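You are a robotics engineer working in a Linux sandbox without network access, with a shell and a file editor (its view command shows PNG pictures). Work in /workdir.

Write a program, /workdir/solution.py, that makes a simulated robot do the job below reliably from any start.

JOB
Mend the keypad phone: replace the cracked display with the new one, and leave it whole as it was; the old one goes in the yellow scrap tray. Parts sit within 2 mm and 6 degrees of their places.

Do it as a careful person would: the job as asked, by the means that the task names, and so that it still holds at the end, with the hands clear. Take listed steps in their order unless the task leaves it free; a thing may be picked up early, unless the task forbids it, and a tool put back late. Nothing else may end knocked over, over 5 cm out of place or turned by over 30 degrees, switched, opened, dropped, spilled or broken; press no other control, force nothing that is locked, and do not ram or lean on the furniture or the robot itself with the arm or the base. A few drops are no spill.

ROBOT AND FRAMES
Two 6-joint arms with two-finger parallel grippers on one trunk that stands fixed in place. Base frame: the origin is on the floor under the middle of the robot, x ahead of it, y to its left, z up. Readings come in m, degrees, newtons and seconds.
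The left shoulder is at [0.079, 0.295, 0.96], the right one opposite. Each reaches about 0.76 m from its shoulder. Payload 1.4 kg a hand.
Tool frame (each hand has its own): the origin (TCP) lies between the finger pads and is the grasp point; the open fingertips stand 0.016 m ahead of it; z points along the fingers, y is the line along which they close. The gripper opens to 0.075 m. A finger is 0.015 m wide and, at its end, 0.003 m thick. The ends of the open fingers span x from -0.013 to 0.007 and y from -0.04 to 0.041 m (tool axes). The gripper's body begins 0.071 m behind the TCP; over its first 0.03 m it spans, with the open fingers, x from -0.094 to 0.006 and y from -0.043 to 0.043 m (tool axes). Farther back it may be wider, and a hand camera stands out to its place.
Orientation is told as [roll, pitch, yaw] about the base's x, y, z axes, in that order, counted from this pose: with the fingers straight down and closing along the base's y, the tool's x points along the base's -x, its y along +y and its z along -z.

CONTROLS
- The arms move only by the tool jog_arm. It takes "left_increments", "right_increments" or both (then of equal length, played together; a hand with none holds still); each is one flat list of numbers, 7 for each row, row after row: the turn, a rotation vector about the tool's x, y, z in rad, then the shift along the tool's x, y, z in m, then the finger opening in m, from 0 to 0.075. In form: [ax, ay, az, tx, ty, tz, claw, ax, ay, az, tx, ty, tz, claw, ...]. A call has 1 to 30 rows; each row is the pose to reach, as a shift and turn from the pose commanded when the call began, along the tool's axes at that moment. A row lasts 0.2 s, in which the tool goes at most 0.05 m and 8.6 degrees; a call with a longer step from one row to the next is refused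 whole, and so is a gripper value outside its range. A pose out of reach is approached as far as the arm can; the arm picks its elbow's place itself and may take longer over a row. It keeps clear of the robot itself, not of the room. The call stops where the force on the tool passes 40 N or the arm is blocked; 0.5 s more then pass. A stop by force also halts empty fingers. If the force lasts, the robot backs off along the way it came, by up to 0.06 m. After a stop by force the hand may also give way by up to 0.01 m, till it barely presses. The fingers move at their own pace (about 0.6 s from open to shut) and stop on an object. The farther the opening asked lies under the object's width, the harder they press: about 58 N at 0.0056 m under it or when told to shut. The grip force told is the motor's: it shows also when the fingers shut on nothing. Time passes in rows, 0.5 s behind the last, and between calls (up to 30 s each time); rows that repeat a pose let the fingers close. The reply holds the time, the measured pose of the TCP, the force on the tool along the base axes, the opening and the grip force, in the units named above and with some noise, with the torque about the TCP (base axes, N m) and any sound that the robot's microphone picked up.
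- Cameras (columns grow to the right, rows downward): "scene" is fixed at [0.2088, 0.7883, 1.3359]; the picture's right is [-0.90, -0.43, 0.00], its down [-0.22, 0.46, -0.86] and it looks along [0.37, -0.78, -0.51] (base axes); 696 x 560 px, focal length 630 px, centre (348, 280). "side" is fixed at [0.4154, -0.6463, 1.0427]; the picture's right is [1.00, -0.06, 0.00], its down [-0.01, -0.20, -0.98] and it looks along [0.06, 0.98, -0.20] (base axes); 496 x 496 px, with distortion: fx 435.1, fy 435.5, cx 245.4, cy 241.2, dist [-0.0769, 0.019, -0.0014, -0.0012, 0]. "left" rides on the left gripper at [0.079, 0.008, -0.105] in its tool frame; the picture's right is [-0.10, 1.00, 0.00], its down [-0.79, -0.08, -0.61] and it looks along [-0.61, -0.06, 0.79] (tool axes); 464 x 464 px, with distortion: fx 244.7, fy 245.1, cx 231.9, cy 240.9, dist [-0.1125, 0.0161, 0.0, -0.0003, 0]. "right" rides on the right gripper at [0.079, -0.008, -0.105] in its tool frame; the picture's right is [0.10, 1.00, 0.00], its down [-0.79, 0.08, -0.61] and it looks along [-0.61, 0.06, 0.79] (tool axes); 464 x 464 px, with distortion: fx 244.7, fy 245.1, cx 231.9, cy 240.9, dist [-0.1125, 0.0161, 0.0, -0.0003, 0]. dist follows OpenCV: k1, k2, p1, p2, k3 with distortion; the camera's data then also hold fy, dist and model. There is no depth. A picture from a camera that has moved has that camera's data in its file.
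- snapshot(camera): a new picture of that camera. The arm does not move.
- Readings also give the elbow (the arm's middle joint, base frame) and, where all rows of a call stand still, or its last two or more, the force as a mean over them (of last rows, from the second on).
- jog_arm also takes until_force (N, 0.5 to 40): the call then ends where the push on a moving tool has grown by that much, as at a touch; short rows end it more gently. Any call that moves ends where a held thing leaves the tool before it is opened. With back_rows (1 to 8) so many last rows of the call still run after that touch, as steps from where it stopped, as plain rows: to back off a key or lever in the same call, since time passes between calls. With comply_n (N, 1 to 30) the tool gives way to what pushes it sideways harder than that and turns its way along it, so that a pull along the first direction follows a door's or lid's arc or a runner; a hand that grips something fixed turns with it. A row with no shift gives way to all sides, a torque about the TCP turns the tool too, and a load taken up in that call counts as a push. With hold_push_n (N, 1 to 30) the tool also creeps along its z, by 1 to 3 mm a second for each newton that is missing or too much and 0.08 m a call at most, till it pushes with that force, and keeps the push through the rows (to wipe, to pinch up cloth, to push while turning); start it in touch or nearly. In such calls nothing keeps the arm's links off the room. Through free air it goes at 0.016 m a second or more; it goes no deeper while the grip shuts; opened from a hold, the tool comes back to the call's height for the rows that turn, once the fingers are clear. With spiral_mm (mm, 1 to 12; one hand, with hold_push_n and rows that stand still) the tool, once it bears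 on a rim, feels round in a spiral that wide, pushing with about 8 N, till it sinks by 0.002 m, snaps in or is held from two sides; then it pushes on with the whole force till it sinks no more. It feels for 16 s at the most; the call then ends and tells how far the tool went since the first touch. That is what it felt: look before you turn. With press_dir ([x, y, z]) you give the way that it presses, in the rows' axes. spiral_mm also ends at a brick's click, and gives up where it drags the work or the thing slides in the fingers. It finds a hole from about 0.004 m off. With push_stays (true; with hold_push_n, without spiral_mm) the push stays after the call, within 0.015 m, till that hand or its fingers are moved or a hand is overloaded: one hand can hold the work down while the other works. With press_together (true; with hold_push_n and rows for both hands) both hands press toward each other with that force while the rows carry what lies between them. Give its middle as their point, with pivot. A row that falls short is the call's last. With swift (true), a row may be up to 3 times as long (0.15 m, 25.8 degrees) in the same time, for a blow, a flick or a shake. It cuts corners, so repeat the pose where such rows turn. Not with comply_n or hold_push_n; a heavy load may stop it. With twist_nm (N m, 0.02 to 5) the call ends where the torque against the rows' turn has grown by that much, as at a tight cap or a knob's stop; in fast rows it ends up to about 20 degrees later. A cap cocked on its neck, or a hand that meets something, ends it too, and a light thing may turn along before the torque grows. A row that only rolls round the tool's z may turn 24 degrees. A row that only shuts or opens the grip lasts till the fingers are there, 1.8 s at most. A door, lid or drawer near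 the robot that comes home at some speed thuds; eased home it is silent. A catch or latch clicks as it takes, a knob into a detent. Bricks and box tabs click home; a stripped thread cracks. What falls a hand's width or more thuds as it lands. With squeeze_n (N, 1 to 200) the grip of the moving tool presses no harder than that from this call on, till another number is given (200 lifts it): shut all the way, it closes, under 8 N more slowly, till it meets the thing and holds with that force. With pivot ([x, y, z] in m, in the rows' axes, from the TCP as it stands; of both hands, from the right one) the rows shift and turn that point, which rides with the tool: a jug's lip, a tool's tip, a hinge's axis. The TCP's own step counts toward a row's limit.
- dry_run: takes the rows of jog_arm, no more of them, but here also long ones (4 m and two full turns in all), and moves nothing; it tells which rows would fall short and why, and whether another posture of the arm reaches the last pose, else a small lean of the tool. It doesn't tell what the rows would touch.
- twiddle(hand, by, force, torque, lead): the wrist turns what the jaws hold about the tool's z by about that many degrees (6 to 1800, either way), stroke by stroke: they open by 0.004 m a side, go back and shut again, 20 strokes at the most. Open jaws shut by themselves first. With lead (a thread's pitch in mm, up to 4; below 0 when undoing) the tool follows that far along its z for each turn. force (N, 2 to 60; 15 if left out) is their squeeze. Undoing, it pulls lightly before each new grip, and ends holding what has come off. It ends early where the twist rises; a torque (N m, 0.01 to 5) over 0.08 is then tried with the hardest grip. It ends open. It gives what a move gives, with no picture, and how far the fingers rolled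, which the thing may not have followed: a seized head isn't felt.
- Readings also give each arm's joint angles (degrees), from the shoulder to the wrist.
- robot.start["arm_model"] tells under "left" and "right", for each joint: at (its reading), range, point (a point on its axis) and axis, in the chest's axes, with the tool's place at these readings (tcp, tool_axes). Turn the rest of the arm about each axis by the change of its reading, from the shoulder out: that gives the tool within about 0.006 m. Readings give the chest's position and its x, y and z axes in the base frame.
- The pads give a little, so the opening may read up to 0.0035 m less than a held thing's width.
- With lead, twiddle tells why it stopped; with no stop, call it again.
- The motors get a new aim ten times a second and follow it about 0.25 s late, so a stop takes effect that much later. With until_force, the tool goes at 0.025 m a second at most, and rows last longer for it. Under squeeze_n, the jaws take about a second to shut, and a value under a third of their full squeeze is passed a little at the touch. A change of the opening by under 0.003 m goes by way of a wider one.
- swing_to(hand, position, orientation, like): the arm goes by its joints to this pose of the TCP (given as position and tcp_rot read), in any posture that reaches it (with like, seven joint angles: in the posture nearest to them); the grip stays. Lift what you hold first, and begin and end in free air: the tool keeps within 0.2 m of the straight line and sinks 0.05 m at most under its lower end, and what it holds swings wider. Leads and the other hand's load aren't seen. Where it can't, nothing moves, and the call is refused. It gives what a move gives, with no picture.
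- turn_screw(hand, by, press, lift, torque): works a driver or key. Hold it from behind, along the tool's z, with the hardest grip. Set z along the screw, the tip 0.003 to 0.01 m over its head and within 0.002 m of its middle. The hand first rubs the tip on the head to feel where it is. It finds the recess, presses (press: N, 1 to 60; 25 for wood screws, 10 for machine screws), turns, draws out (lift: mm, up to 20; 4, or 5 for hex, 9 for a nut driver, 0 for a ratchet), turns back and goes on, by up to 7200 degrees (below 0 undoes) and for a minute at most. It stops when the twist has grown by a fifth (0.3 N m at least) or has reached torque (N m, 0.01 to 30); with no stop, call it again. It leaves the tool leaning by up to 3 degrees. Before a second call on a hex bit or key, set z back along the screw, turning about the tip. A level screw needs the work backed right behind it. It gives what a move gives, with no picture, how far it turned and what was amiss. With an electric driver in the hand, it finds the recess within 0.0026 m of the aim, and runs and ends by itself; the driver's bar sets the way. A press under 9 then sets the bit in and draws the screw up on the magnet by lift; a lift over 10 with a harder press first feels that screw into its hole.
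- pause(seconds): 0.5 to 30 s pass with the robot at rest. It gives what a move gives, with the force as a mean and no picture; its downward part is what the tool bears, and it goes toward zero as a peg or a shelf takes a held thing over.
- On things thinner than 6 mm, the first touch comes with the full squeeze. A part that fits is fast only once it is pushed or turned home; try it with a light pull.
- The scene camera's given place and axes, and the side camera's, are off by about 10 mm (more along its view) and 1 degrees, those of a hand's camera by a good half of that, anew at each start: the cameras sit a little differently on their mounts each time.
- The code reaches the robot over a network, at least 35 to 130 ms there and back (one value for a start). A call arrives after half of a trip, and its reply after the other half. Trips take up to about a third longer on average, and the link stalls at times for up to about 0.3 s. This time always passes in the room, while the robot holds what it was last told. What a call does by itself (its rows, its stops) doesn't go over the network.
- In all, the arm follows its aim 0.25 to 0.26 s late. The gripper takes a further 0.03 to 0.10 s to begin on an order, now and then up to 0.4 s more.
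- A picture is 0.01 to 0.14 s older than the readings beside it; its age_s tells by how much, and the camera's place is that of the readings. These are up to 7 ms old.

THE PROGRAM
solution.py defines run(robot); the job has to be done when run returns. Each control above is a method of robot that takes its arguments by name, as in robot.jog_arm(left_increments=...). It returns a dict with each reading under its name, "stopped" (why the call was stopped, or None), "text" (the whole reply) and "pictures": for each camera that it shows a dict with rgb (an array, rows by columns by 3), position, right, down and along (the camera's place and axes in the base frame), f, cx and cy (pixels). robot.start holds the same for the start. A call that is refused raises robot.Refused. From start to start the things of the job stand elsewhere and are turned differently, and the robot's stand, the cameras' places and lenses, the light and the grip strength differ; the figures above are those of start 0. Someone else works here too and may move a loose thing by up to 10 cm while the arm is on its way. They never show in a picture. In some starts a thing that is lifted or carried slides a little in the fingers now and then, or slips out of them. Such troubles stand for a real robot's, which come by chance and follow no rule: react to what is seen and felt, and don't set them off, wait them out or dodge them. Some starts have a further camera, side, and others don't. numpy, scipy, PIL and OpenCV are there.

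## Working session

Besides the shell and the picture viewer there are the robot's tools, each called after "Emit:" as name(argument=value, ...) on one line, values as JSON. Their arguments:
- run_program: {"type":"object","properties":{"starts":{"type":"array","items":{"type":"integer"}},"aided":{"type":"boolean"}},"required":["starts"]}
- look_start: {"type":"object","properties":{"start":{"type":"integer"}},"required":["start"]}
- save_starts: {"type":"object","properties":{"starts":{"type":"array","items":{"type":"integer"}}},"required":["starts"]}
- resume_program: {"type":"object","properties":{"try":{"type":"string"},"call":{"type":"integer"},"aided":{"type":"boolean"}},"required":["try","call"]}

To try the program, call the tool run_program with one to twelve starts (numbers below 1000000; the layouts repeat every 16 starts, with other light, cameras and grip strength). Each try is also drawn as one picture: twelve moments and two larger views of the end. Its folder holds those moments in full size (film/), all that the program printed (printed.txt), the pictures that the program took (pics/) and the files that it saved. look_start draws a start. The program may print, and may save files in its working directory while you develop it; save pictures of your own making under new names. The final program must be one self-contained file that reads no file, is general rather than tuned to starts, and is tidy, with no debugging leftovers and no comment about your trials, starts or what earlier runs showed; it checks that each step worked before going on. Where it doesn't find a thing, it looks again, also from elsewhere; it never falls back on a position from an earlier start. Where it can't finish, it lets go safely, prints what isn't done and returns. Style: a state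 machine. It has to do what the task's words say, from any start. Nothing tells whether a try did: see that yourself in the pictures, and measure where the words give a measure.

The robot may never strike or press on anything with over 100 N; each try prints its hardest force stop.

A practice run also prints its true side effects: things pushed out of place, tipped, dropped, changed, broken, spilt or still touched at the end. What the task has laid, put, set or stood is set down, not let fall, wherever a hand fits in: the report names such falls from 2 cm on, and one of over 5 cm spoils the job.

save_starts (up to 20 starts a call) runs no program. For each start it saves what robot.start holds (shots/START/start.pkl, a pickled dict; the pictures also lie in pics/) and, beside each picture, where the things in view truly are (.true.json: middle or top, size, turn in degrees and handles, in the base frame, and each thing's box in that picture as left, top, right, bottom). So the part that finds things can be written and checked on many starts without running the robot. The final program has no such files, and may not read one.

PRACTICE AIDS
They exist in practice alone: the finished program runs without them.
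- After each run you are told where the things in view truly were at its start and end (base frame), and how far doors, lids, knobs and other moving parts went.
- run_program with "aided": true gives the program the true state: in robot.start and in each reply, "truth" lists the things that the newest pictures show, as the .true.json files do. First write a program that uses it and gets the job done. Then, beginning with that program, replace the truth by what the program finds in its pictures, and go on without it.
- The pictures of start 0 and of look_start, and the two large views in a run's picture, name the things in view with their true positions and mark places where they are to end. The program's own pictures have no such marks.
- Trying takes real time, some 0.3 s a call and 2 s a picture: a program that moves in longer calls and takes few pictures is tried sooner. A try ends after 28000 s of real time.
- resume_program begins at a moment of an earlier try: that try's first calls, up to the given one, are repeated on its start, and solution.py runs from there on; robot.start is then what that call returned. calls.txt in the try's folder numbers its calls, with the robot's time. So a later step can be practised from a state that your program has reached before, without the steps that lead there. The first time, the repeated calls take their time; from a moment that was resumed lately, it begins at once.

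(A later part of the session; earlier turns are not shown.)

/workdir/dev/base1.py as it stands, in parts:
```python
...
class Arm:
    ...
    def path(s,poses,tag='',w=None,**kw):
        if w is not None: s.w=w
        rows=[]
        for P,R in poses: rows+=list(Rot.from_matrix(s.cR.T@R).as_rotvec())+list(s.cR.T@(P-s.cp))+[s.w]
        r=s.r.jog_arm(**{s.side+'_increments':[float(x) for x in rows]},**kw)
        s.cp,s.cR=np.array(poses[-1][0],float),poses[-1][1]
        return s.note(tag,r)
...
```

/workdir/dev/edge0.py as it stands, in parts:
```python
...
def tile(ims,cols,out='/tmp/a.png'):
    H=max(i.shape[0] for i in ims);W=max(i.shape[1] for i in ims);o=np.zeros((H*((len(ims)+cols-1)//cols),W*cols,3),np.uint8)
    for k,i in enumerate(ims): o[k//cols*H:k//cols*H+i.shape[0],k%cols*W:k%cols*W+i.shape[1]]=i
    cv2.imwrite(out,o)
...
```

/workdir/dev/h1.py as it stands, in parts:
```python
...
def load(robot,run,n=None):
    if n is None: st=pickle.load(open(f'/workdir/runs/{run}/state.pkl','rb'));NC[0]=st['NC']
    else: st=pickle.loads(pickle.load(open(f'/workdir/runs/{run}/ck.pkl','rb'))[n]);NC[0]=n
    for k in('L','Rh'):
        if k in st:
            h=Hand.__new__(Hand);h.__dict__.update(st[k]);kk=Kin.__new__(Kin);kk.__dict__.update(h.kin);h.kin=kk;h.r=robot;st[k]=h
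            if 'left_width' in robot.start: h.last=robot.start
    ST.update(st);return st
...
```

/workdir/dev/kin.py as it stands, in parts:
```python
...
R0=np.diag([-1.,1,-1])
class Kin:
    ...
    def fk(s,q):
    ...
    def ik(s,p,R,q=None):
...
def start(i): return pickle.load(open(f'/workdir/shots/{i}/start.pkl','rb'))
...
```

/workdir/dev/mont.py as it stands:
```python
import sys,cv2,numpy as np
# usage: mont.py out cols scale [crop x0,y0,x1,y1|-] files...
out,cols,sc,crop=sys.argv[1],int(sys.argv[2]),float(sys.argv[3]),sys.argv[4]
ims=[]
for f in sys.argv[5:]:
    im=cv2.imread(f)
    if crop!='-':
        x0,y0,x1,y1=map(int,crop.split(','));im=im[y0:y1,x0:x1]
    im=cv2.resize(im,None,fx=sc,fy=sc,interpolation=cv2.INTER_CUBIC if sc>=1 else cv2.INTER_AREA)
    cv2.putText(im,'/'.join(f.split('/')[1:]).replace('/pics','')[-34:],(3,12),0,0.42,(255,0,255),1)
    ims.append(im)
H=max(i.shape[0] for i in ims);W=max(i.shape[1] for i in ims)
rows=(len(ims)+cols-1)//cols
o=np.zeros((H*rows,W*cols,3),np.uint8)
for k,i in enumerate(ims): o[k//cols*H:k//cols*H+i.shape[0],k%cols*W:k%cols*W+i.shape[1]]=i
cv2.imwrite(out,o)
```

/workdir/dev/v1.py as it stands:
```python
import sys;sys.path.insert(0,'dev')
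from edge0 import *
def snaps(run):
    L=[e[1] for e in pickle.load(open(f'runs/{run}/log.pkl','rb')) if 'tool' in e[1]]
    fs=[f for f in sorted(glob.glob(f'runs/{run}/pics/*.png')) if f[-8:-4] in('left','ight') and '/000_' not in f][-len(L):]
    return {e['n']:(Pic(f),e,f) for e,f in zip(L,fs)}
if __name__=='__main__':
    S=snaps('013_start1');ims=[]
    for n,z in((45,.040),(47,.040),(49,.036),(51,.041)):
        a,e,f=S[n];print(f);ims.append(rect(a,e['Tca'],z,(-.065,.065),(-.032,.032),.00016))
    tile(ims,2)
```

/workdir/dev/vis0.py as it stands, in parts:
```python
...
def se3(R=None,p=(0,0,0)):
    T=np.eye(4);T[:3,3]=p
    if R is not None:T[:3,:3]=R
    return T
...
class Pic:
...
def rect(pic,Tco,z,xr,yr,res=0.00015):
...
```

View /tmp/a.png

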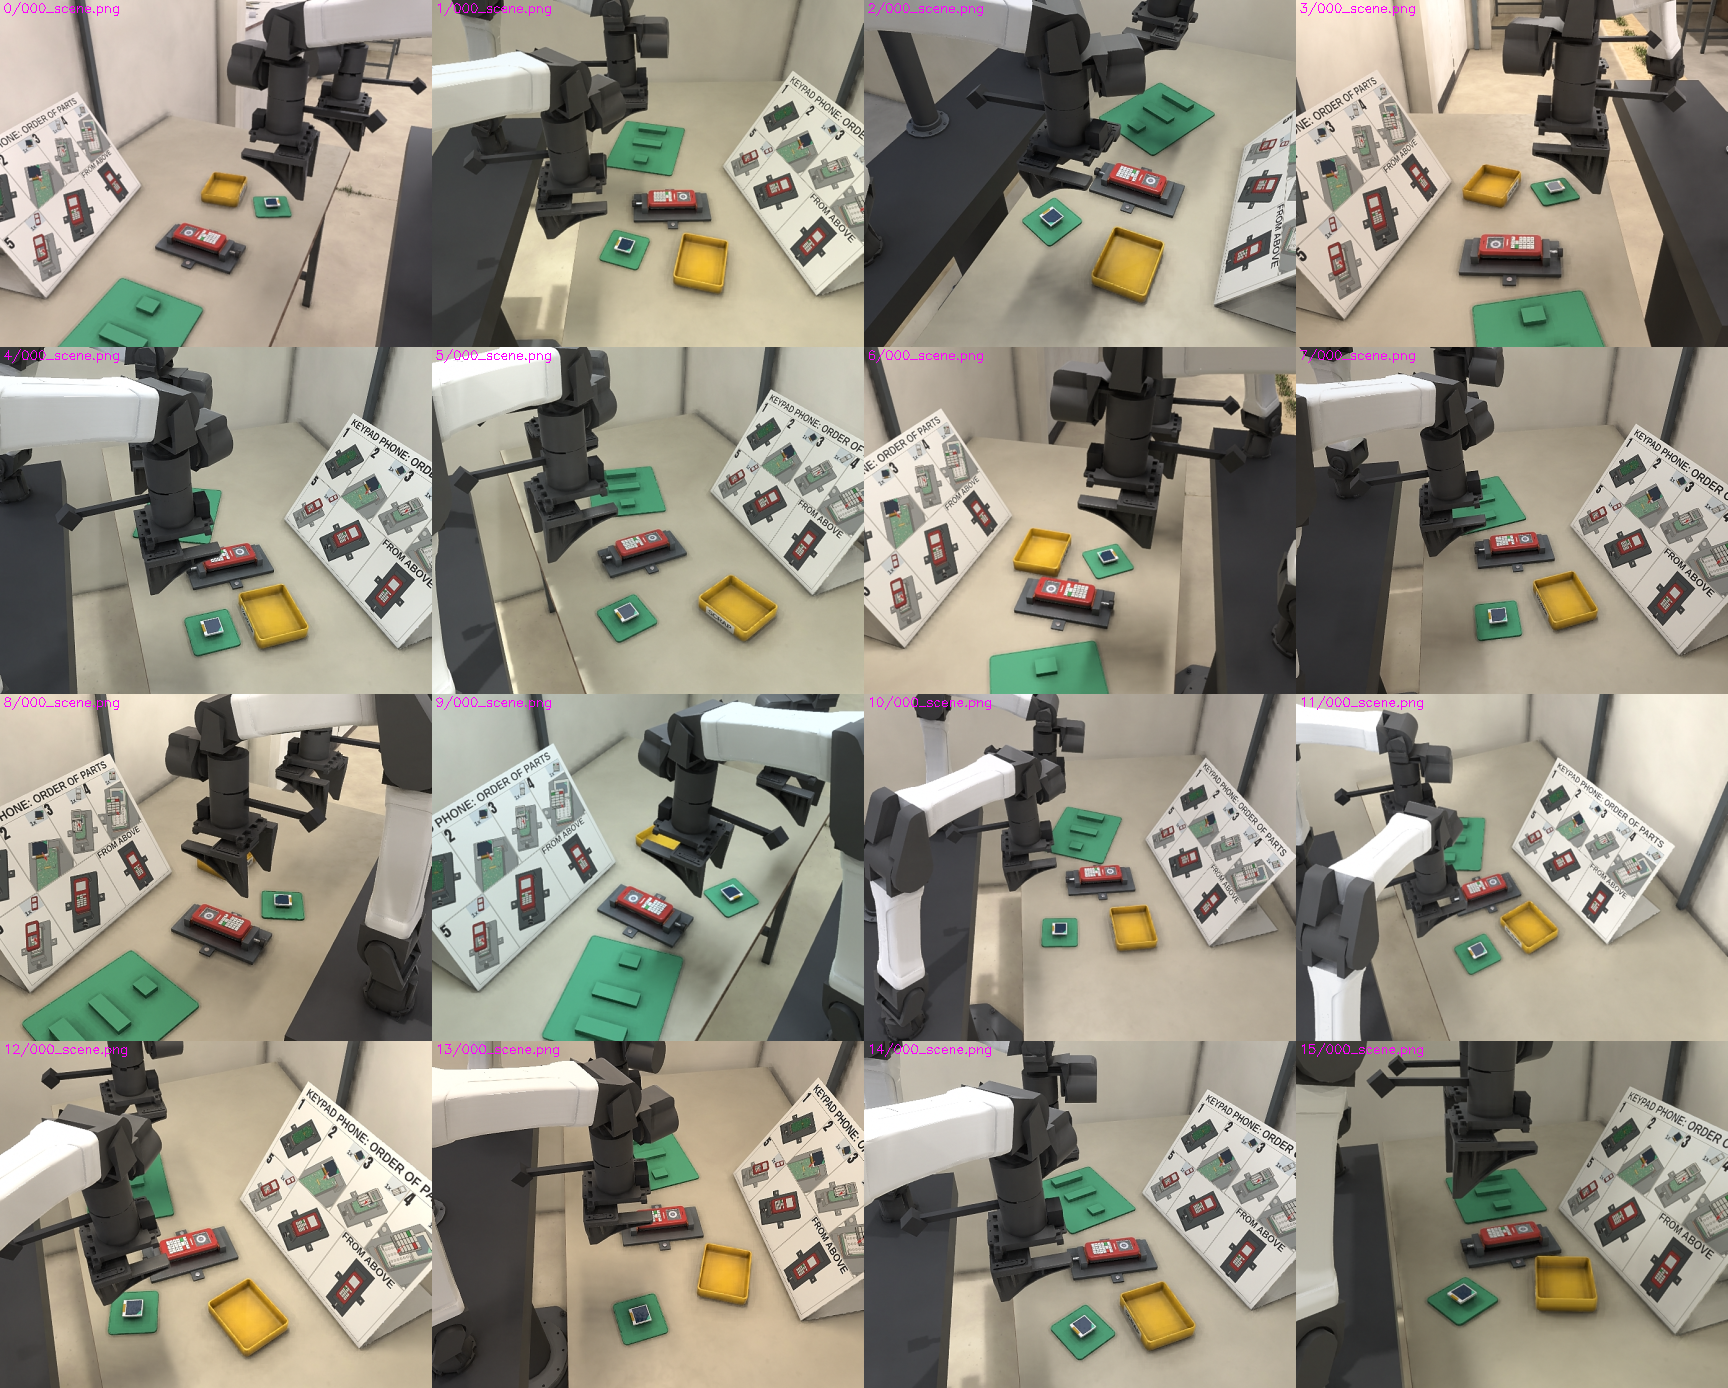

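View /tmp/b.png

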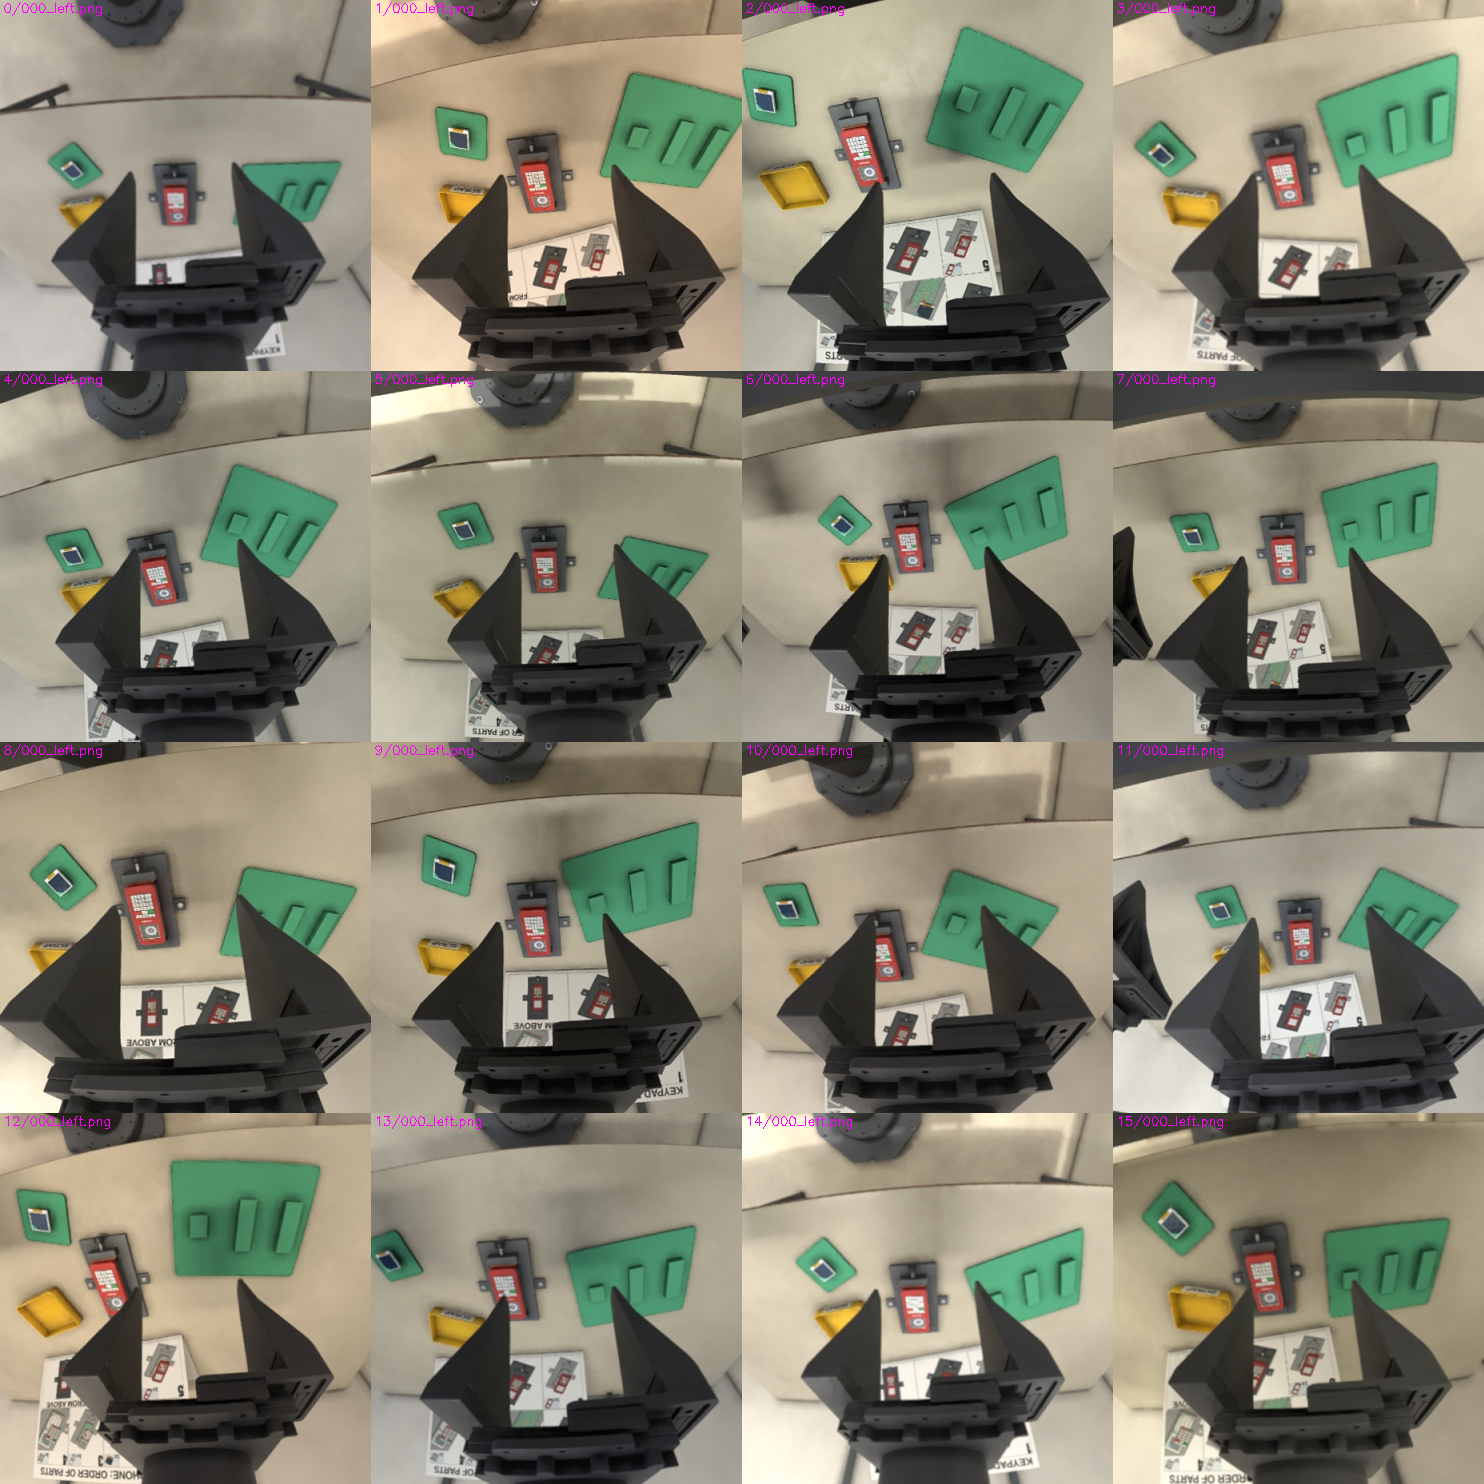

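```bash
cd /workdir; cat > dev/k1.py <<'E'
import sys;sys.path.insert(0,'dev')
from kin import *
from vis0 import *
for run,s in(('019_start3',3),('018_start3',3),('013_start1',1),('014_start1',1)):
    K=Kin(start(s),'left');X=[];Y=[]
    for e in pickle.load(open(f'runs/{run}/log.pkl','rb')):
        if len(e)<3 or 'left_width' not in e[1]: continue
        r=e[1];q=np.array(r['left_joint angles'])[K.idx];Tr=se3(Rot.from_euler('xyz',r['left_tcp_rot'],degrees=True).as_matrix()@R0,r['left_position'])
        qn,_=K.ik(Tr[:3,3],Tr[:3,:3],q);qc,_=K.ik(e[2][:3,3],e[2][:3,:3],q)
        J=K.fk(qn)[2];X.append(qc-qn);Y.append(-J.T@np.r_[r['left_wrist_force'],r['left_ft_torque']])
    X=np.array(X);Y=np.array(Y);print(run,len(X),'q-qn',(q-qn).round(2))
    for j in range(6):
        a,b=np.polyfit(X[:,j],Y[:,j],1);print('  ',j,'Nm/deg %.3f off(deg) %.2f res %.3f Nm range'%(a,-b/a,np.std(Y[:,j]-a*X[:,j]-b)),X[:,j].min().round(2),X[:,j].max().round(2))
print(r['text'])
E
python3 dev/k1.py; grep -h -o "'heard[^']*'" runs/01[2-9]*/say.txt | sort | uniq -c; ls runs/009_start3/pics | tr '\n' ' '
```

```text
019_start3 132 q-qn [-0.   -0.   -0.09  0.04  0.02  0.01]
   0 Nm/deg 0.598 off(deg) -0.08 res 0.194 Nm range -0.5 0.3
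   1 Nm/deg 1.013 off(deg) -0.11 res 0.704 Nm range -1.25 3.16
   2 Nm/deg 1.352 off(deg) -0.13 res 0.720 Nm range -1.3 1.28
   3 Nm/deg 0.157 off(deg) 0.26 res 0.595 Nm range -3.29 0.77
   4 Nm/deg -0.059 off(deg) 0.24 res 0.103 Nm range -0.39 0.39
   5 Nm/deg 0.031 off(deg) 0.01 res 0.049 Nm range -0.46 0.48
018_start3 36 q-qn [-0.04  0.03  0.03  0.02  0.08  0.07]
   0 Nm/deg 0.554 off(deg) 0.05 res 0.246 Nm range -0.35 0.6
   1 Nm/deg 0.332 off(deg) 0.76 res 0.464 Nm range -1.19 1.05
   2 Nm/deg 0.966 off(deg) 0.50 res 0.712 Nm range -0.9 0.82
   3 Nm/deg 0.066 off(deg) 6.35 res 0.617 Nm range -1.02 0.59
   4 Nm/deg 0.227 off(deg) -0.05 res 0.117 Nm range -0.34 0.5
   5 Nm/deg 0.099 off(deg) -0.06 res 0.057 Nm range -0.55 0.46
013_start1 15 q-qn [-0.   -0.01  0.12 -0.08 -0.06 -0.08]
   0 Nm/deg 0.794 off(deg) 0.08 res 0.155 Nm range -0.88 0.25
   1 Nm/deg 0.654 off(deg) 0.26 res 0.887 Nm range -1.8 2.16
   2 Nm/deg 0.224 off(deg) 1.35 res 1.429 Nm range -0.73 1.29
   3 Nm/deg 0.630 off(deg) 0.65 res 1.028 Nm range -1.0 1.26
   4 Nm/deg 0.146 off(deg) -0.45 res 0.073 Nm range -0.52 2.34
   5 Nm/deg 0.148 off(deg) 0.38 res 0.098 Nm range -0.39 0.8
014_start1 20 q-qn [-0.02  0.05 -0.06 -0.   -0.04  0.02]
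   0 Nm/deg 0.049 off(deg) 1.42 res 0.243 Nm range -0.47 0.31
   1 Nm/deg -0.018 off(deg) -10.62 res 0.556 Nm range -1.75 1.38
   2 Nm/deg 0.905 off(deg) 0.28 res 0.819 Nm range -1.69 0.91
   3 Nm/deg -1.214 off(deg) -0.12 res 0.738 Nm range -0.82 0.91
   4 Nm/deg -0.009 off(deg) 5.24 res 0.066 Nm range -0.42 0.62
   5 Nm/deg -0.011 off(deg) -1.72 res 0.081 Nm range -0.59 0.54
time_s: 60.6
left_position: [0.4867, 0.2579, 0.8452]
left_tcp_rot: [2.0, -5.0, 1.7]
left_wrist_force: [-1.2, 0.4, -1.0]
left_ft_torque: [-0.06, -0.02, 0.04]
left_width: 0.0392
left_gripper_force: 27.4
left_joint angles: [5.9, 45.2, 0.0, 71.8, 58.3, 92.6, 7.6]
left_elbow: [0.2674, 0.2771, 1.1454]
right_position: [0.2708, -0.0235, 0.9699]
right_tcp_rot: [0.5, 0.1, 0.2]
right_wrist_force: [-0.9, -0.6, -0.3]
right_ft_torque: [0.0, 0.01, 0.04]
right_width: 0.0748
right_gripper_force: 0.2
right_joint angles: [47.1, 22.9, 0.0, 79.3, 77.5, 89.6, 46.9]
right_elbow: [0.1462, -0.2088, 1.2028]
left joints allow a turn about the tool's z of: [130.0, -110.0]
chest position: [-0.0, 0.0001, 0.96]
chest axes: [[1.0, 0.0, 0.0], [0.0, 1.0, 0.0], [0.0, 0.0, 1.0]]
     17 'heard: pop'
      9 'heard: snap'
000_left.json 000_left.png 000_right.json 000_right.png 000_scene.json 000_scene.png 000_side.json 000_side.png 003_left.json 003_left.png 005_left.json 005_left.png 008_left.json 008_left.png 010_left.json 010_left.png 013_left.json 013_left.png 016_left.json 016_left.png 018_left.json 018_left.png 022_left.json 022_left.png 024_left.json 024_left.png 027_left.json 027_left.png 030_left.json 030_left.png 033_left.json 033_left.png 035_left.json 035_left.png 
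```

```bash
cd /workdir; python3 dev/mont.py /tmp/a.png 4 1 - $(for i in 22 24 27 29 30 31 33 35; do ls runs/009_start3/pics/0${i}_*.png; done)
```

```text
ls: cannot access 'runs/009_start3/pics/029_*.png': No such file or directory
ls: cannot access 'runs/009_start3/pics/031_*.png': No such file or directory
```

View /tmp/a.png

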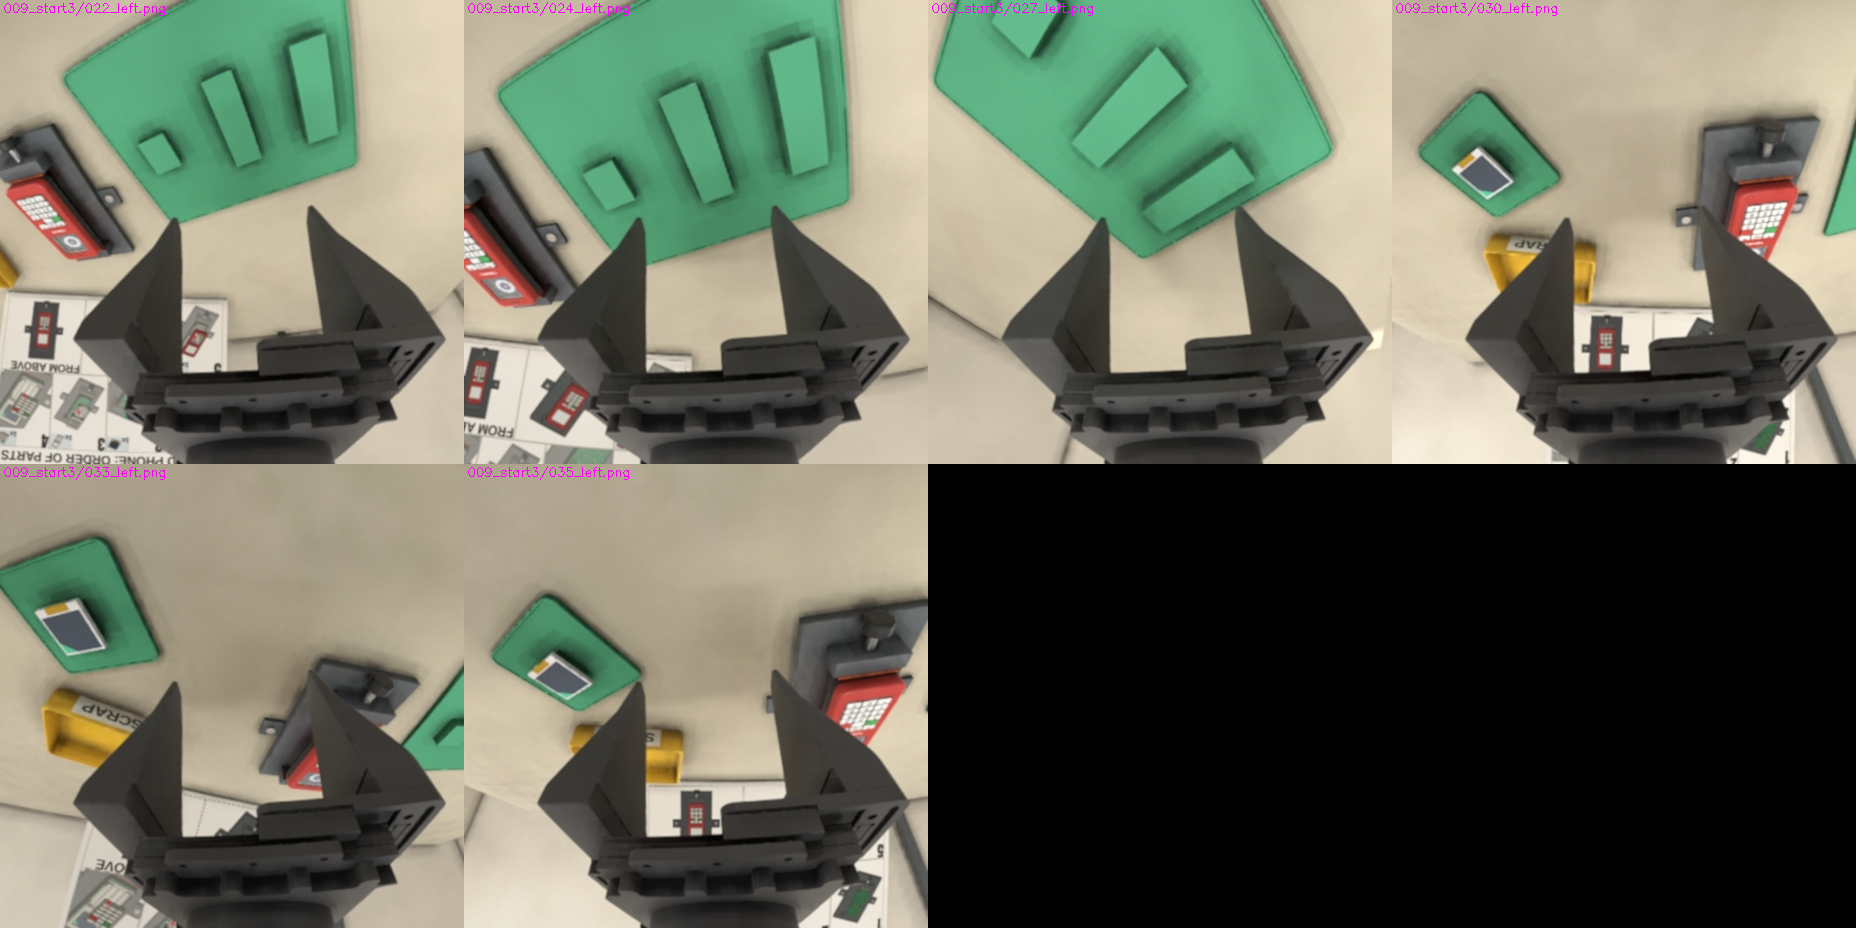

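```bash
cd /workdir; cat > dev/k2.py <<'E'
import sys;sys.path.insert(0,'dev')
from kin import *
from vis0 import *
K=Kin(start(3),'left');prev=None;X=[];Y=[]
for e in pickle.load(open(f'runs/019_start3/log.pkl','rb')):
    if len(e)<3 or 'left_width' not in e[1]: continue
    r=e[1];q=np.array(r['left_joint angles'])[K.idx];Tr=se3(Rot.from_euler('xyz',r['left_tcp_rot'],degrees=True).as_matrix()@R0,r['left_position'])
    qn,_=K.ik(Tr[:3,3],Tr[:3,:3],q);qc,_=K.ik(e[2][:3,3],e[2][:3,:3],q)
    J=K.fk(qn)[2];W=np.r_[r['left_wrist_force'],r['left_ft_torque']];cur=(qc-qn,-J.T@W,W,e[0],Tr)
    if e[0]=='push' and prev[3]=='push':
        X.append(cur[0]-prev[0]);Y.append(cur[1]-prev[1])
        if len(X)%4==0:print(X[-1][1:4],Y[-1][1:4],(cur[2]-prev[2])[[0,2,4]],'moved',((Tr-prev[4])[:3,3]*1000),'Jz',J[2,1:4],'dq',cur[0][1:4])
    prev=cur
X=np.array(X);Y=np.array(Y);print(len(X),(X*Y).sum(0)/(X*X).sum(0))
E
python3 dev/k2.py; grep TRIAL runs/019_start3/say.txt | cut -c1-250
```

```text
[ 0.75  0.49 -1.36] [ 0.35 -0.91 -1.09] [-4.1   2.8   0.01] moved [-0.2 -0.5 -0.5] Jz [-0.37 -0.18  0.05] dq [ 2.95  0.54 -2.98]
[ 0.83  0.37 -1.2 ] [ 1.47  0.53 -0.27] [-0.9   4.   -0.15] moved [ 0.1 -0.1 -0.5] Jz [-0.37 -0.18  0.05] dq [ 2.75  1.14 -3.14]
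[ 0.98  0.1  -0.98] [1.59 1.11 0.13] [1.4  3.6  0.03] moved [-0.2  0.2 -0.3] Jz [-0.39 -0.19  0.05] dq [ 3.09  0.59 -3.02]
[ 0.73  0.46 -1.28] [ 0.93  0.3  -0.27] [-0.7   2.7  -0.01] moved [ 0.   0.4 -0.6] Jz [-0.39 -0.19  0.04] dq [ 2.68  1.01 -2.87]
[ 0.83  0.18 -0.91] [1.93 1.55 0.35] [2.6  4.1  0.05] moved [ 0.1  0.1 -1.1] Jz [-0.39 -0.19  0.04] dq [ 3.14  0.91 -3.03]
[ 0.6   0.34 -1.11] [1.07 0.84 0.19] [1.3  2.2  0.03] moved [-0.4  0.8 -1.9] Jz [-0.4  -0.19  0.05] dq [ 2.59  0.97 -3.13]
[ 0.78  0.41 -1.19] [ 1.43  0.72 -0.15] [-0.1   3.6   0.04] moved [ 0.1  0.1 -0.3] Jz [-0.4  -0.19  0.05] dq [ 2.71  0.87 -2.78]
[ 0.77  0.42 -1.14] [ 1.01  0.55 -0.04] [ 0.3   2.4  -0.01] moved [ 0.2 -0.5 -0.3] Jz [-0.4  -0.19  0.05] dq [ 2.65  1.28 -3.29]
32 [ 1.4   1.46  1.02  0.19 -0.15  0.16]
TRIAL cover [  -0.74   -0.07   48.05   -0.05 -179.69   -0.27]
TRIAL (0, 0) above [-0.1  1.   5.7  0.2 -0.6  0. ] | [-0.   1.5  1.2] 2.9  | [-0.   1.   0.3] 6.1  | [0.2 1.7 0. ] 10.2  seen [-0.2  0.7  0.2 -0.  -0.3  0. ] pull:  0.0475
TRIAL (1.5, 0) above [ 3.1  0.   4.7 -0.1 -0.1 -0. ] | [0.3 0.4 0.1] 3.7  | [ 0.4  0.3 -0.6] 6.7  | [ 0.2 -0.2 -1.1] 9.5  seen [-0.2  0.  -0.   0.   0.2 -0. ] pull:  0.0474
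TRIAL (-1.5, 0) above [-0.1  0.6  2.9 -0.1 -0.3  0.1] | [0.3 0.7 0.6] 3.8  | [ 0.4  0.6 -0.4] 6.4  | [ 0.4  0.3 -0.6] 10.1  snap seen [-0.3  0.7 -0.1 -0.3 -0.4  0. ] pull:  0.0474
TRIAL (0, 1.5) above [ 0.4  1.6  4.6  0.6 -0.1 -0. ] | [0.7 1.4 4. ] 5.5  | [0.6 0.5 0.5] 5.8  pop | [0.7 0.4 0. ] 9.8  seen [ 0.5  0.6  0.6 -0.2  0.   0.1] pull:  snap 0.0474
TRIAL frame [ 15.43  -0.02  50.03  -0.27 179.96  -0.16]
TRIAL (0, 0) above [ 0.5 -0.9  5.7 -0.3 -0.2 -0.1] | [-0.  -0.7  1.7] 3.5  | [ 0.1 -0.8 -0.5] 7.7  snap | [ 0.2 -0.4 -0.9] 9.5  seen [-0.2 -0.3 -0.1  0.2 -0.2 -0.2] pull:  pop 0.0394
TRIAL (1.5, 0) above [ 1.9 -0.9  4.9 -0.3 -0.4 -0.1] | [ 0.4 -0.7  1.7] 3.1  | [ 0.5 -0.7  1.3] 6.4  | [ 0.3 -0.5  1. ] 10.0  seen [ 0.1 -0.5  1.5  0.1  0.  -0.1] pull:  0.0394
TRIAL (-1.5, 0) above [-2.4 -0.6  3.6 -0.1  0.   0. ] | [-2.  -0.4  1. ] 3.2  | [-1.9 -0.1 -0. ] 6.5  | [-1.9 -0.6 -0.2] 8.4  seen [-2.2 -0.4  0.5 -0.1 -0.   0. ] pull:  0.0394
TRIAL (0, 1.5) above [-0.5  0.9  4.5  0.1 -0.2 -0.3] | [0.4 0.7 0.2] 2.3  | [ 0.5  0.4 -0.2] 6.6  | [ 0.5  0.8 -0.8] 9.3  snap seen [ 0.1  0.1  0.1 -0.2 -0.3 -0.3] pull:  pop 0.0394
TRIAL (3, 0) above [ 3.5  0.5  5.  -0.  -0.3  0.1] | [3.6 0.3 3.5] 4.1  | [3.6 0.4 3.2] 6.5  | [3.6 0.5 2.4] 8.9  seen [ 3.5  0.6  3.1 -0.  -0.4  0.1] pull:  0.0394
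TRIAL (0, -3) above [ 0.1 -2.7  5.2 -0.1 -0.5  0.1] | [ 0.4 -2.4  4.2] 5.4  | [ 0.4 -2.7  3.4] 6.0  | [ 0.5 -2.6  2.3] 10.1  seen [ 0.5 -2.5  3.  -0.  -0.5  0.1] pull:  0.0394
TRIAL display [ 25.54  -0.07  50.24   0.4  179.94   0.18]
TRIAL (0, 0) above [ 0.4 -0.8  6.8  0.1 -0.1  0. ] | [ 0.2 -0.6  0.7] 2.4  | [ 0.2 -0.7 -0.3] 5.1  snap | [ 0.3 -0.4 -0.6] 8.9  seen [ 0.2 -0.   0.1  0.4 -0.   0. ] pull:  pop 0.0329
TRIAL (1.5, 0) above [ 1.8 -1.4  4.7 -0.4 -0.3 -0.3] | [ 0.5 -1.4  1.6] 4.7  | [ 0.5 -1.3  1.2] 6.4  | [ 0.1 -0.5 -0.7] 8.6  snap seen [-0.2  0.2 -0.   0.   0.  -0.3] pull:  pop 0.0329
TRIAL (-1.5, 0) above [-1.4 -0.2  3.6  0.   0.1  0.1] | [-0.8  0.1  0.6] 2.9  | [-0.2  0.3 -0.6] 5.9  snap | [-0.2  0.2 -1. ] 9.3  seen [-0.3  0.1  0.2  0.1 -0.4  0.1] pull:  pop 0.0329
TRIAL (0, 1.5) above [ 0.3 -0.9  5.2 -0.1 -0.3 -0.2] | [-0.1 -0.3  0.1] 3.9  snap | [-0.1  0.  -0.3] 5.3  | [-0.   0.1 -0.6] 8.9  seen [-0.1  0.1  0.2 -0.1 -0.2 -0.3] pull:  pop 0.0329
TRIAL (3, 0) above [ 2.6  0.1  4.   0.  -0.2  0.1] | [ 3.3 -0.6  1.4] 5.3  | [ 3.6 -0.2  1.2] 6.7  | [4.1 0.2 0.1] 9.2  seen [ 4.  -0.1  0.9 -0.1 -0.3  0. ] pull:  0.0329
TRIAL (0, -3) above [ 0.1 -2.7  3.8  0.1 -0.3  0.1] | [ 0.3 -2.7  1.7] 3.1  | [ 0.3 -2.9  1.3] 6.1  | [ 0.5 -3.4  1. ] 8.5  seen [-0.1 -3.3  1.9 -0.1 -0.2 -0. ] pull:  0.0329
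```

```bash
cd /workdir; grep -n -v "err\|fix\|snap $" runs/019_start3/say.txt | grep -v TRIAL | cut -c1-200 | sed -n 1,48p; for r in 013_start1 014_start1 015_start1 016_start1 017_start1 018_start3; do echo $r; grep heard runs/$r/say.txt | cut -c1-200; done
```

```text
1:cal left 14.87841587047349 [ 1.58  6.98  1.37  0.1  -0.04 -0.08] 92
2:1 hover t 3.2 tip [ -0.7  -0.1 108.3   0.    0.4   0. ] lag [-0.6  2.8  2.3] F [-6.7, 3.4, -0.3] w 0.0661 0.0  []
5:3 hover t 5.2 tip [ 0.4 -1.1 71.3  0.1 -0.1  0. ] lag [ 1.9 -2.   5.3] F [-0.9, -0.8, 0.3] w 0.0639 0.0  []
8:5 creep t 8.1 tip [-0.7 -1.5 50.4 -0.2 -0.2 -0.2] lag [ 1.2 -1.9  5.8] F [-0.2, -0.1, 2.2] w 0.0639 0.0  []
12:7 creep t 11.7 tip [ 0.2 -1.2 36.5 -0.4 -0.2 -0.3] lag [ 2.3 -1.6  5.8] F [0.3, 0.9, 1.1] w 0.0639 0.1  []
14:8 grip t 13.5 tip [-1.  -0.1 33.1 -0.1  0.3 -0.1] lag [ 1.3 -0.6  2.4] F [-0.5, 0.4, 0.5] w 0.0478 26.8  []
17:10 pull t 16.6 tip [-0.2 -0.5 67.9  0.2  0.4 -0. ] lag [ 1.9 -1.1 -2.7] F [-0.3, 0.9, -0.1] w 0.0475 25.3  ['heard: pop']
19:11 hover t 17.4 tip [-2.2  0.5 61.6  0.2  0.2 -0. ] lag [ 0.4 -0.6  1.9] F [3.2, -1.1, -0.2] w 0.0475 26.1  []
20:12 creep t 21.2 tip [-0.6 -0.2 38.1  0.3  0.  -0.1] lag [ 2.3 -0.7  5.4] F [-0.3, -0.4, 2.0] w 0.0475 25.4  []
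24:14 push t 23.2 tip [-0.7  1.4 34.3  0.3 -0.3  0. ] lag [ 2.4 -0.2  8.9] F [-1.1, 0.4, 2.9] w 0.0475 25.9  []
25:15 push t 24.5 tip [-0.7  0.9 33.4  0.2 -0.3  0. ] lag [ 2.4 -0.7 15. ] F [0.4, -0.3, 6.1] w 0.0475 25.9  []
26:16 push t 25.9 tip [-0.5  1.6 33.1  0.2 -0.3  0.1] lag [ 2.6  0.  22.7] F [0.8, 0.6, 10.2] w 0.0475 26.0  []
29:18 pull t 29.7 tip [-7.8  1.  57.9  0.7  1.9 -0.1] lag [-3.8  0.2 -7.6] F [0.6, -0.9, -1.8] w 0.0475 25.8  []
31:19 hover t 30.5 tip [ 2.4  0.5 60.4  0.1  0.1  0.1] lag [-5.4 -0.1 -6.1] F [-3.6, 0.0, -1.6] w 0.0475 25.8  []
32:20 creep t 34.3 tip [ 1.6 -0.3 38.7 -0.  -0.1 -0.1] lag [ 3.  -0.7  6. ] F [0.7, 0.7, 0.8] w 0.0475 25.8  []
36:22 push t 36.3 tip [-0.6  0.4 33.2  0.2  0.7 -0. ] lag [ 0.2 -0.3  9.5] F [-0.6, 0.8, 3.7] w 0.0475 26.0  []
37:23 push t 37.7 tip [-0.5  0.3 32.5  0.1  0.6 -0.1] lag [ 0.3 -0.4 15.8] F [-1.3, 1.2, 6.7] w 0.0475 25.6  []
38:24 push t 39.3 tip [-0.7 -0.2 32.   0.2  0.7 -0.1] lag [ 0.1 -0.9 23.3] F [-5.4, 1.2, 9.5] w 0.0475 32.1  []
41:26 pull t 42.8 tip [-5.5  1.2 58.   0.6  2.   0.1] lag [-3.9  0.2 -6.7] F [-1.1, 0.5, -1.6] w 0.0474 31.7  []
43:27 hover t 43.6 tip [ 5.3 -1.1 70.7 -0.  -1.7 -0.1] lag [-0.1  0.5 -2.8] F [6.5, -1.1, -0.9] w 0.0474 31.3  []
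44:28 creep t 48.6 tip [-1.5  0.5 36.6  0.2 -0.   0.1] lag [3.  0.  3.8] F [0.4, -0.8, 1.8] w 0.0474 32.1  []
48:30 push t 50.5 tip [-0.5  0.6 33.7  0.1  0.1  0.1] lag [3.3 0.1 9.5] F [0.3, -0.5, 3.8] w 0.0474 32.1  []
49:31 push t 51.9 tip [-0.4  0.5 32.7  0.1  0.1 -0. ] lag [ 3.4  0.  15.5] F [-1.3, 0.5, 6.4] w 0.0474 31.6  []
50:32 push t 53.3 tip [-0.4  0.2 32.5 -0.   0.1 -0. ] lag [ 3.4 -0.3 23.3] F [0.9, 0.5, 10.1] w 0.0474 31.6  ['heard: snap']
53:34 pull t 56.9 tip [-8.1  2.  56.3  0.4  1.7 -0.1] lag [-3.3  1.  -8.3] F [0.9, 0.4, -1.1] w 0.0474 31.9  []
55:35 hover t 57.7 tip [ 2.4  2.3 61.2  0.4 -0.   0.1] lag [-3.5 -0.  -5.8] F [-0.1, -0.1, -0.7] w 0.0474 32.0  []
56:36 creep t 61.5 tip [-0.6  1.9 38.3  0.3  0.2 -0.1] lag [ 2.3 -0.1  5.6] F [-0.2, 0.7, 1.8] w 0.0474 31.6  []
60:38 push t 63.5 tip [-0.1  1.5 37.1  0.8  0.1 -0.1] lag [ 2.6 -0.3 13. ] F [1.0, 0.4, 5.5] w 0.0474 31.6  []
61:39 push t 64.9 tip [-0.2  0.6 33.6  0.4  0.2  0. ] lag [ 2.5 -1.1 16.5] F [-0.1, 0.0, 5.8] w 0.0474 31.8  ['heard: pop']
62:40 push t 66.2 tip [-0.1  0.5 33.1  0.4  0.2  0. ] lag [ 2.6 -1.2 24. ] F [-1.0, 0.1, 9.8] w 0.0474 32.1  []
65:42 pull t 69.8 tip [-7.5  2.1 56.9  0.3  2.1  0. ] lag [-4.1  0.3 -7.8] F [0.0, 0.1, -1.8] w 0.0474 31.7  ['heard: snap']
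67:43 up t 70.8 tip [  5.8  -0.2 107.9   0.   -2.   -0.1] lag [-1.5  1.5 -7. ] F [-1.5, 0.6, -1.3] w 0.0474 32.1  []
68:44 mat t 73.2 tip [-19.5  37.6 101.5   0.3  -0.3  -0.2] lag [ 1.2 -3.2 -1.7] F [-2.4, -0.8, -0.5] w 0.0474 32.1  []
71:46 low t 75.0 tip [-2.5 76.2 34.  -0.2  0.6 -0.1] lag [-1.6 -3.   2.9] F [-3.1, -1.8, 0.7] w 0.0474 32.0  []
72:47 creep t 78.2 tip [-0.5 77.  13.4 -0.1  0.1 -0.2] lag [ 2.2 -0.   5.2] F [-1.4, -0.4, 2.4] w 0.0474 31.8  []
74:48 open t 79.4 tip [-0.6 77.1 13.4 -0.1  0.1 -0.2] lag [2.1 0.1 5.2] F [-1.5, -0.9, 1.4] w 0.0642 0.2  []
75:49 up t 80.5 tip [-0.8 78.7 89.6 -0.1  0.1  0.4] lag [-2.2 -1.8 -5.8] F [0.6, 0.2, -0.7] w 0.0642 0.1  []
76:50 hover t 83.1 tip [-2.  -2.3 98.3  0.1  0.3 -0. ] lag [-0.6  0.3  2.1] F [-5.6, 1.2, 0.0] w 0.0642 0.0  []
79:52 hover t 84.9 tip [17.   2.7 68.7  0.2 -0.2 -0.3] lag [-1.8 -2.5  0.9] F [-5.0, 1.0, -1.0] w 0.0525 0.0  []
82:54 creep t 87.2 tip [16.5  0.3 51.2  0.   0.  -0.2] lag [ 2.4 -0.1  6.2] F [0.3, -0.2, 1.0] w 0.0525 0.0  []
86:56 creep t 91.0 tip [16.2  0.1 36.7 -0.1 -0.2  0. ] lag [ 2.2 -0.3  5.7] F [-1.3, 0.8, 1.2] w 0.0525 0.0  []
88:57 grip t 92.8 tip [15.2 -0.7 35.  -0.2 -0.1  0. ] lag [ 1.3 -1.1  4. ] F [-0.6, 0.6, 1.3] w 0.0394 26.2  []
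91:59 pull t 95.9 tip [ 9.8  1.2 61.8  0.4  1.7  0.2] lag [-3.9  0.  -9.2] F [0.5, 0.1, -1.1] w 0.0394 25.9  ['heard: pop']
93:60 hover t 96.7 tip [22.3 -1.9 74.5 -0.6 -2.1  0.1] lag [-1.  -1.  -4.1] F [2.0, -0.7, -0.5] w 0.0394 26.4  []
94:61 creep t 101.7 tip [16.1 -0.7 40.8 -0.3 -0.3  0.2] lag [ 2.7 -1.1  6.3] F [0.3, 0.5, 1.1] w 0.0394 25.8  []
98:63 push t 103.7 tip [15.4 -0.7 36.7 -0.2 -0.2 -0. ] lag [ 2.2 -0.9 10.3] F [3.3, 0.3, 3.5] w 0.0394 26.6  []
99:64 push t 105.1 tip [15.5 -0.8 34.5 -0.1 -0.2 -0. ] lag [ 2.3 -1.  15.1] F [1.1, -0.1, 7.7] w 0.0394 26.4  ['heard: snap']
100:65 push t 106.5 tip [15.6 -0.4 34.1 -0.1 -0.2 -0. ] lag [ 2.4 -0.6 22.7] F [1.2, -0.5, 9.5] w 0.0394 26.4  []
013_start1
48 side t 48.4 tip [ 9.3 12.5 67.9 -3.2  1.3 69.4] lag [  6.9 -14.4   5.6] F [4.6, -2.8, 1.8] w 0.0749 0.0  ['heard: pop']
014_start1
46 pull t 52.4 tip [21.8  0.7 41.3 -0.3 -6.3 -0.3] lag [-2.  -0.5 -7.6] F [-0.9, 0.4, -0.3] w 0.0392 28.3  ['heard: pop']
015_start1
80 grip t 87.8 tip [25.   0.  35.3  0.1 -5.7 -0.5] lag [ 0.7  0.2 -6.5] F [3.5, -0.1, 1.3] w 0.0393 21.0  ['heard: pop']
84 pull t 91.5 tip [24.3  0.2 35.8  0.1 -5.4 -0.7] lag [  0.2   0.6 -20.8] F [-1.6, 0.9, -4.0] w 0.0393 21.0  ['heard: snap']
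85 pull t 92.7 tip [19.8  1.  43.   0.4 -4.4 -0.7] lag [ -4.1   1.4 -18.6] F [2.9, -0.6, -1.8] w 0.0393 20.8  ['heard: pop']
016_start1
017_start1
018_start3
11 pull t 17.0 tip [-1.   0.4 65.5  1.1  0.8 -0.1] lag [-3.6  0.6 -8. ] F [0.2, -0.8, -1.8] w 0.0471 26.8  ['heard: pop']
55 pull t 79.0 tip [26.7  1.1 64.6  0.5  0.5 -0.1] lag [-2.6  0.5 -8.6] F [-0.1, 0.3, -2.0] w 0.0393 20.8  ['heard: pop']
```

```bash
cd /workdir; cat > /tmp/t.py <<'E'
import sys;sys.path.insert(0,'dev')
from v1 import *
S=snaps('019_start3');print({n:f[-12:] for n,(a,e,f) in S.items()})
ims=[]
for n in (125,130,137): a,e,f=S[n];ims.append(rect(a,e['Tca'],.039 if n<137 else .035,(-.07,.07),(-.035,.035),.00018))
a=Pic('runs/009_start3/pics/033_left.png');ims.append(cv2.resize(a.raw[100:220,0:200,::-1].astype(np.uint8),None,fx=3.5,fy=3.5,interpolation=cv2.INTER_CUBIC))
tile(ims,2)
for n in (2,44+1,51,125): 
    if n in S: a=S[n][0];print(n,(a.rgb/(a.raw+1e-6))[100,100])
E
python3 /tmp/t.py
```

```text
{2: '002_left.png', 4: '005_left.png', 6: '007_left.png', 9: '011_left.png', 13: '016_left.png', 17: '021_left.png', 21: '026_left.png', 25: '031_left.png', 29: '037_left.png', 33: '041_left.png', 37: '046_left.png', 41: '051_left.png', 45: '056_left.png', 51: '064_left.png', 53: '066_left.png', 55: '069_left.png', 58: '073_left.png', 62: '078_left.png', 66: '082_left.png', 70: '087_left.png', 74: '092_left.png', 78: '097_left.png', 82: '102_left.png', 86: '107_left.png', 90: '112_left.png', 94: '117_left.png', 98: '121_left.png', 102: '126_left.png', 106: '131_left.png', 109: '134_left.png', 111: '136_left.png', 114: '140_left.png', 116: '142_left.png', 118: '144_left.png', 120: '146_left.png', 123: '150_left.png', 125: '152_left.png', 127: '154_left.png', 130: '158_left.png', 132: '160_left.png',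 134: '162_left.png', 137: '165_left.png', 139: '168_left.png', 142: '171_left.png', 146: '175_left.png', 150: '180_left.png', 154: '184_left.png', 158: '189_left.png', 162: '193_left.png', 166: '198_left.png', 170: '202_left.png', 174: '207_left.png', 178: '211_left.png', 182: '216_left.png', 186: '220_left.png'}
2 [0.87 0.92 1.07]
45 [0.92 0.98 1.13]
51 [0.89 0.94 1.08]
125 [0.93 0.99 1.15]
```

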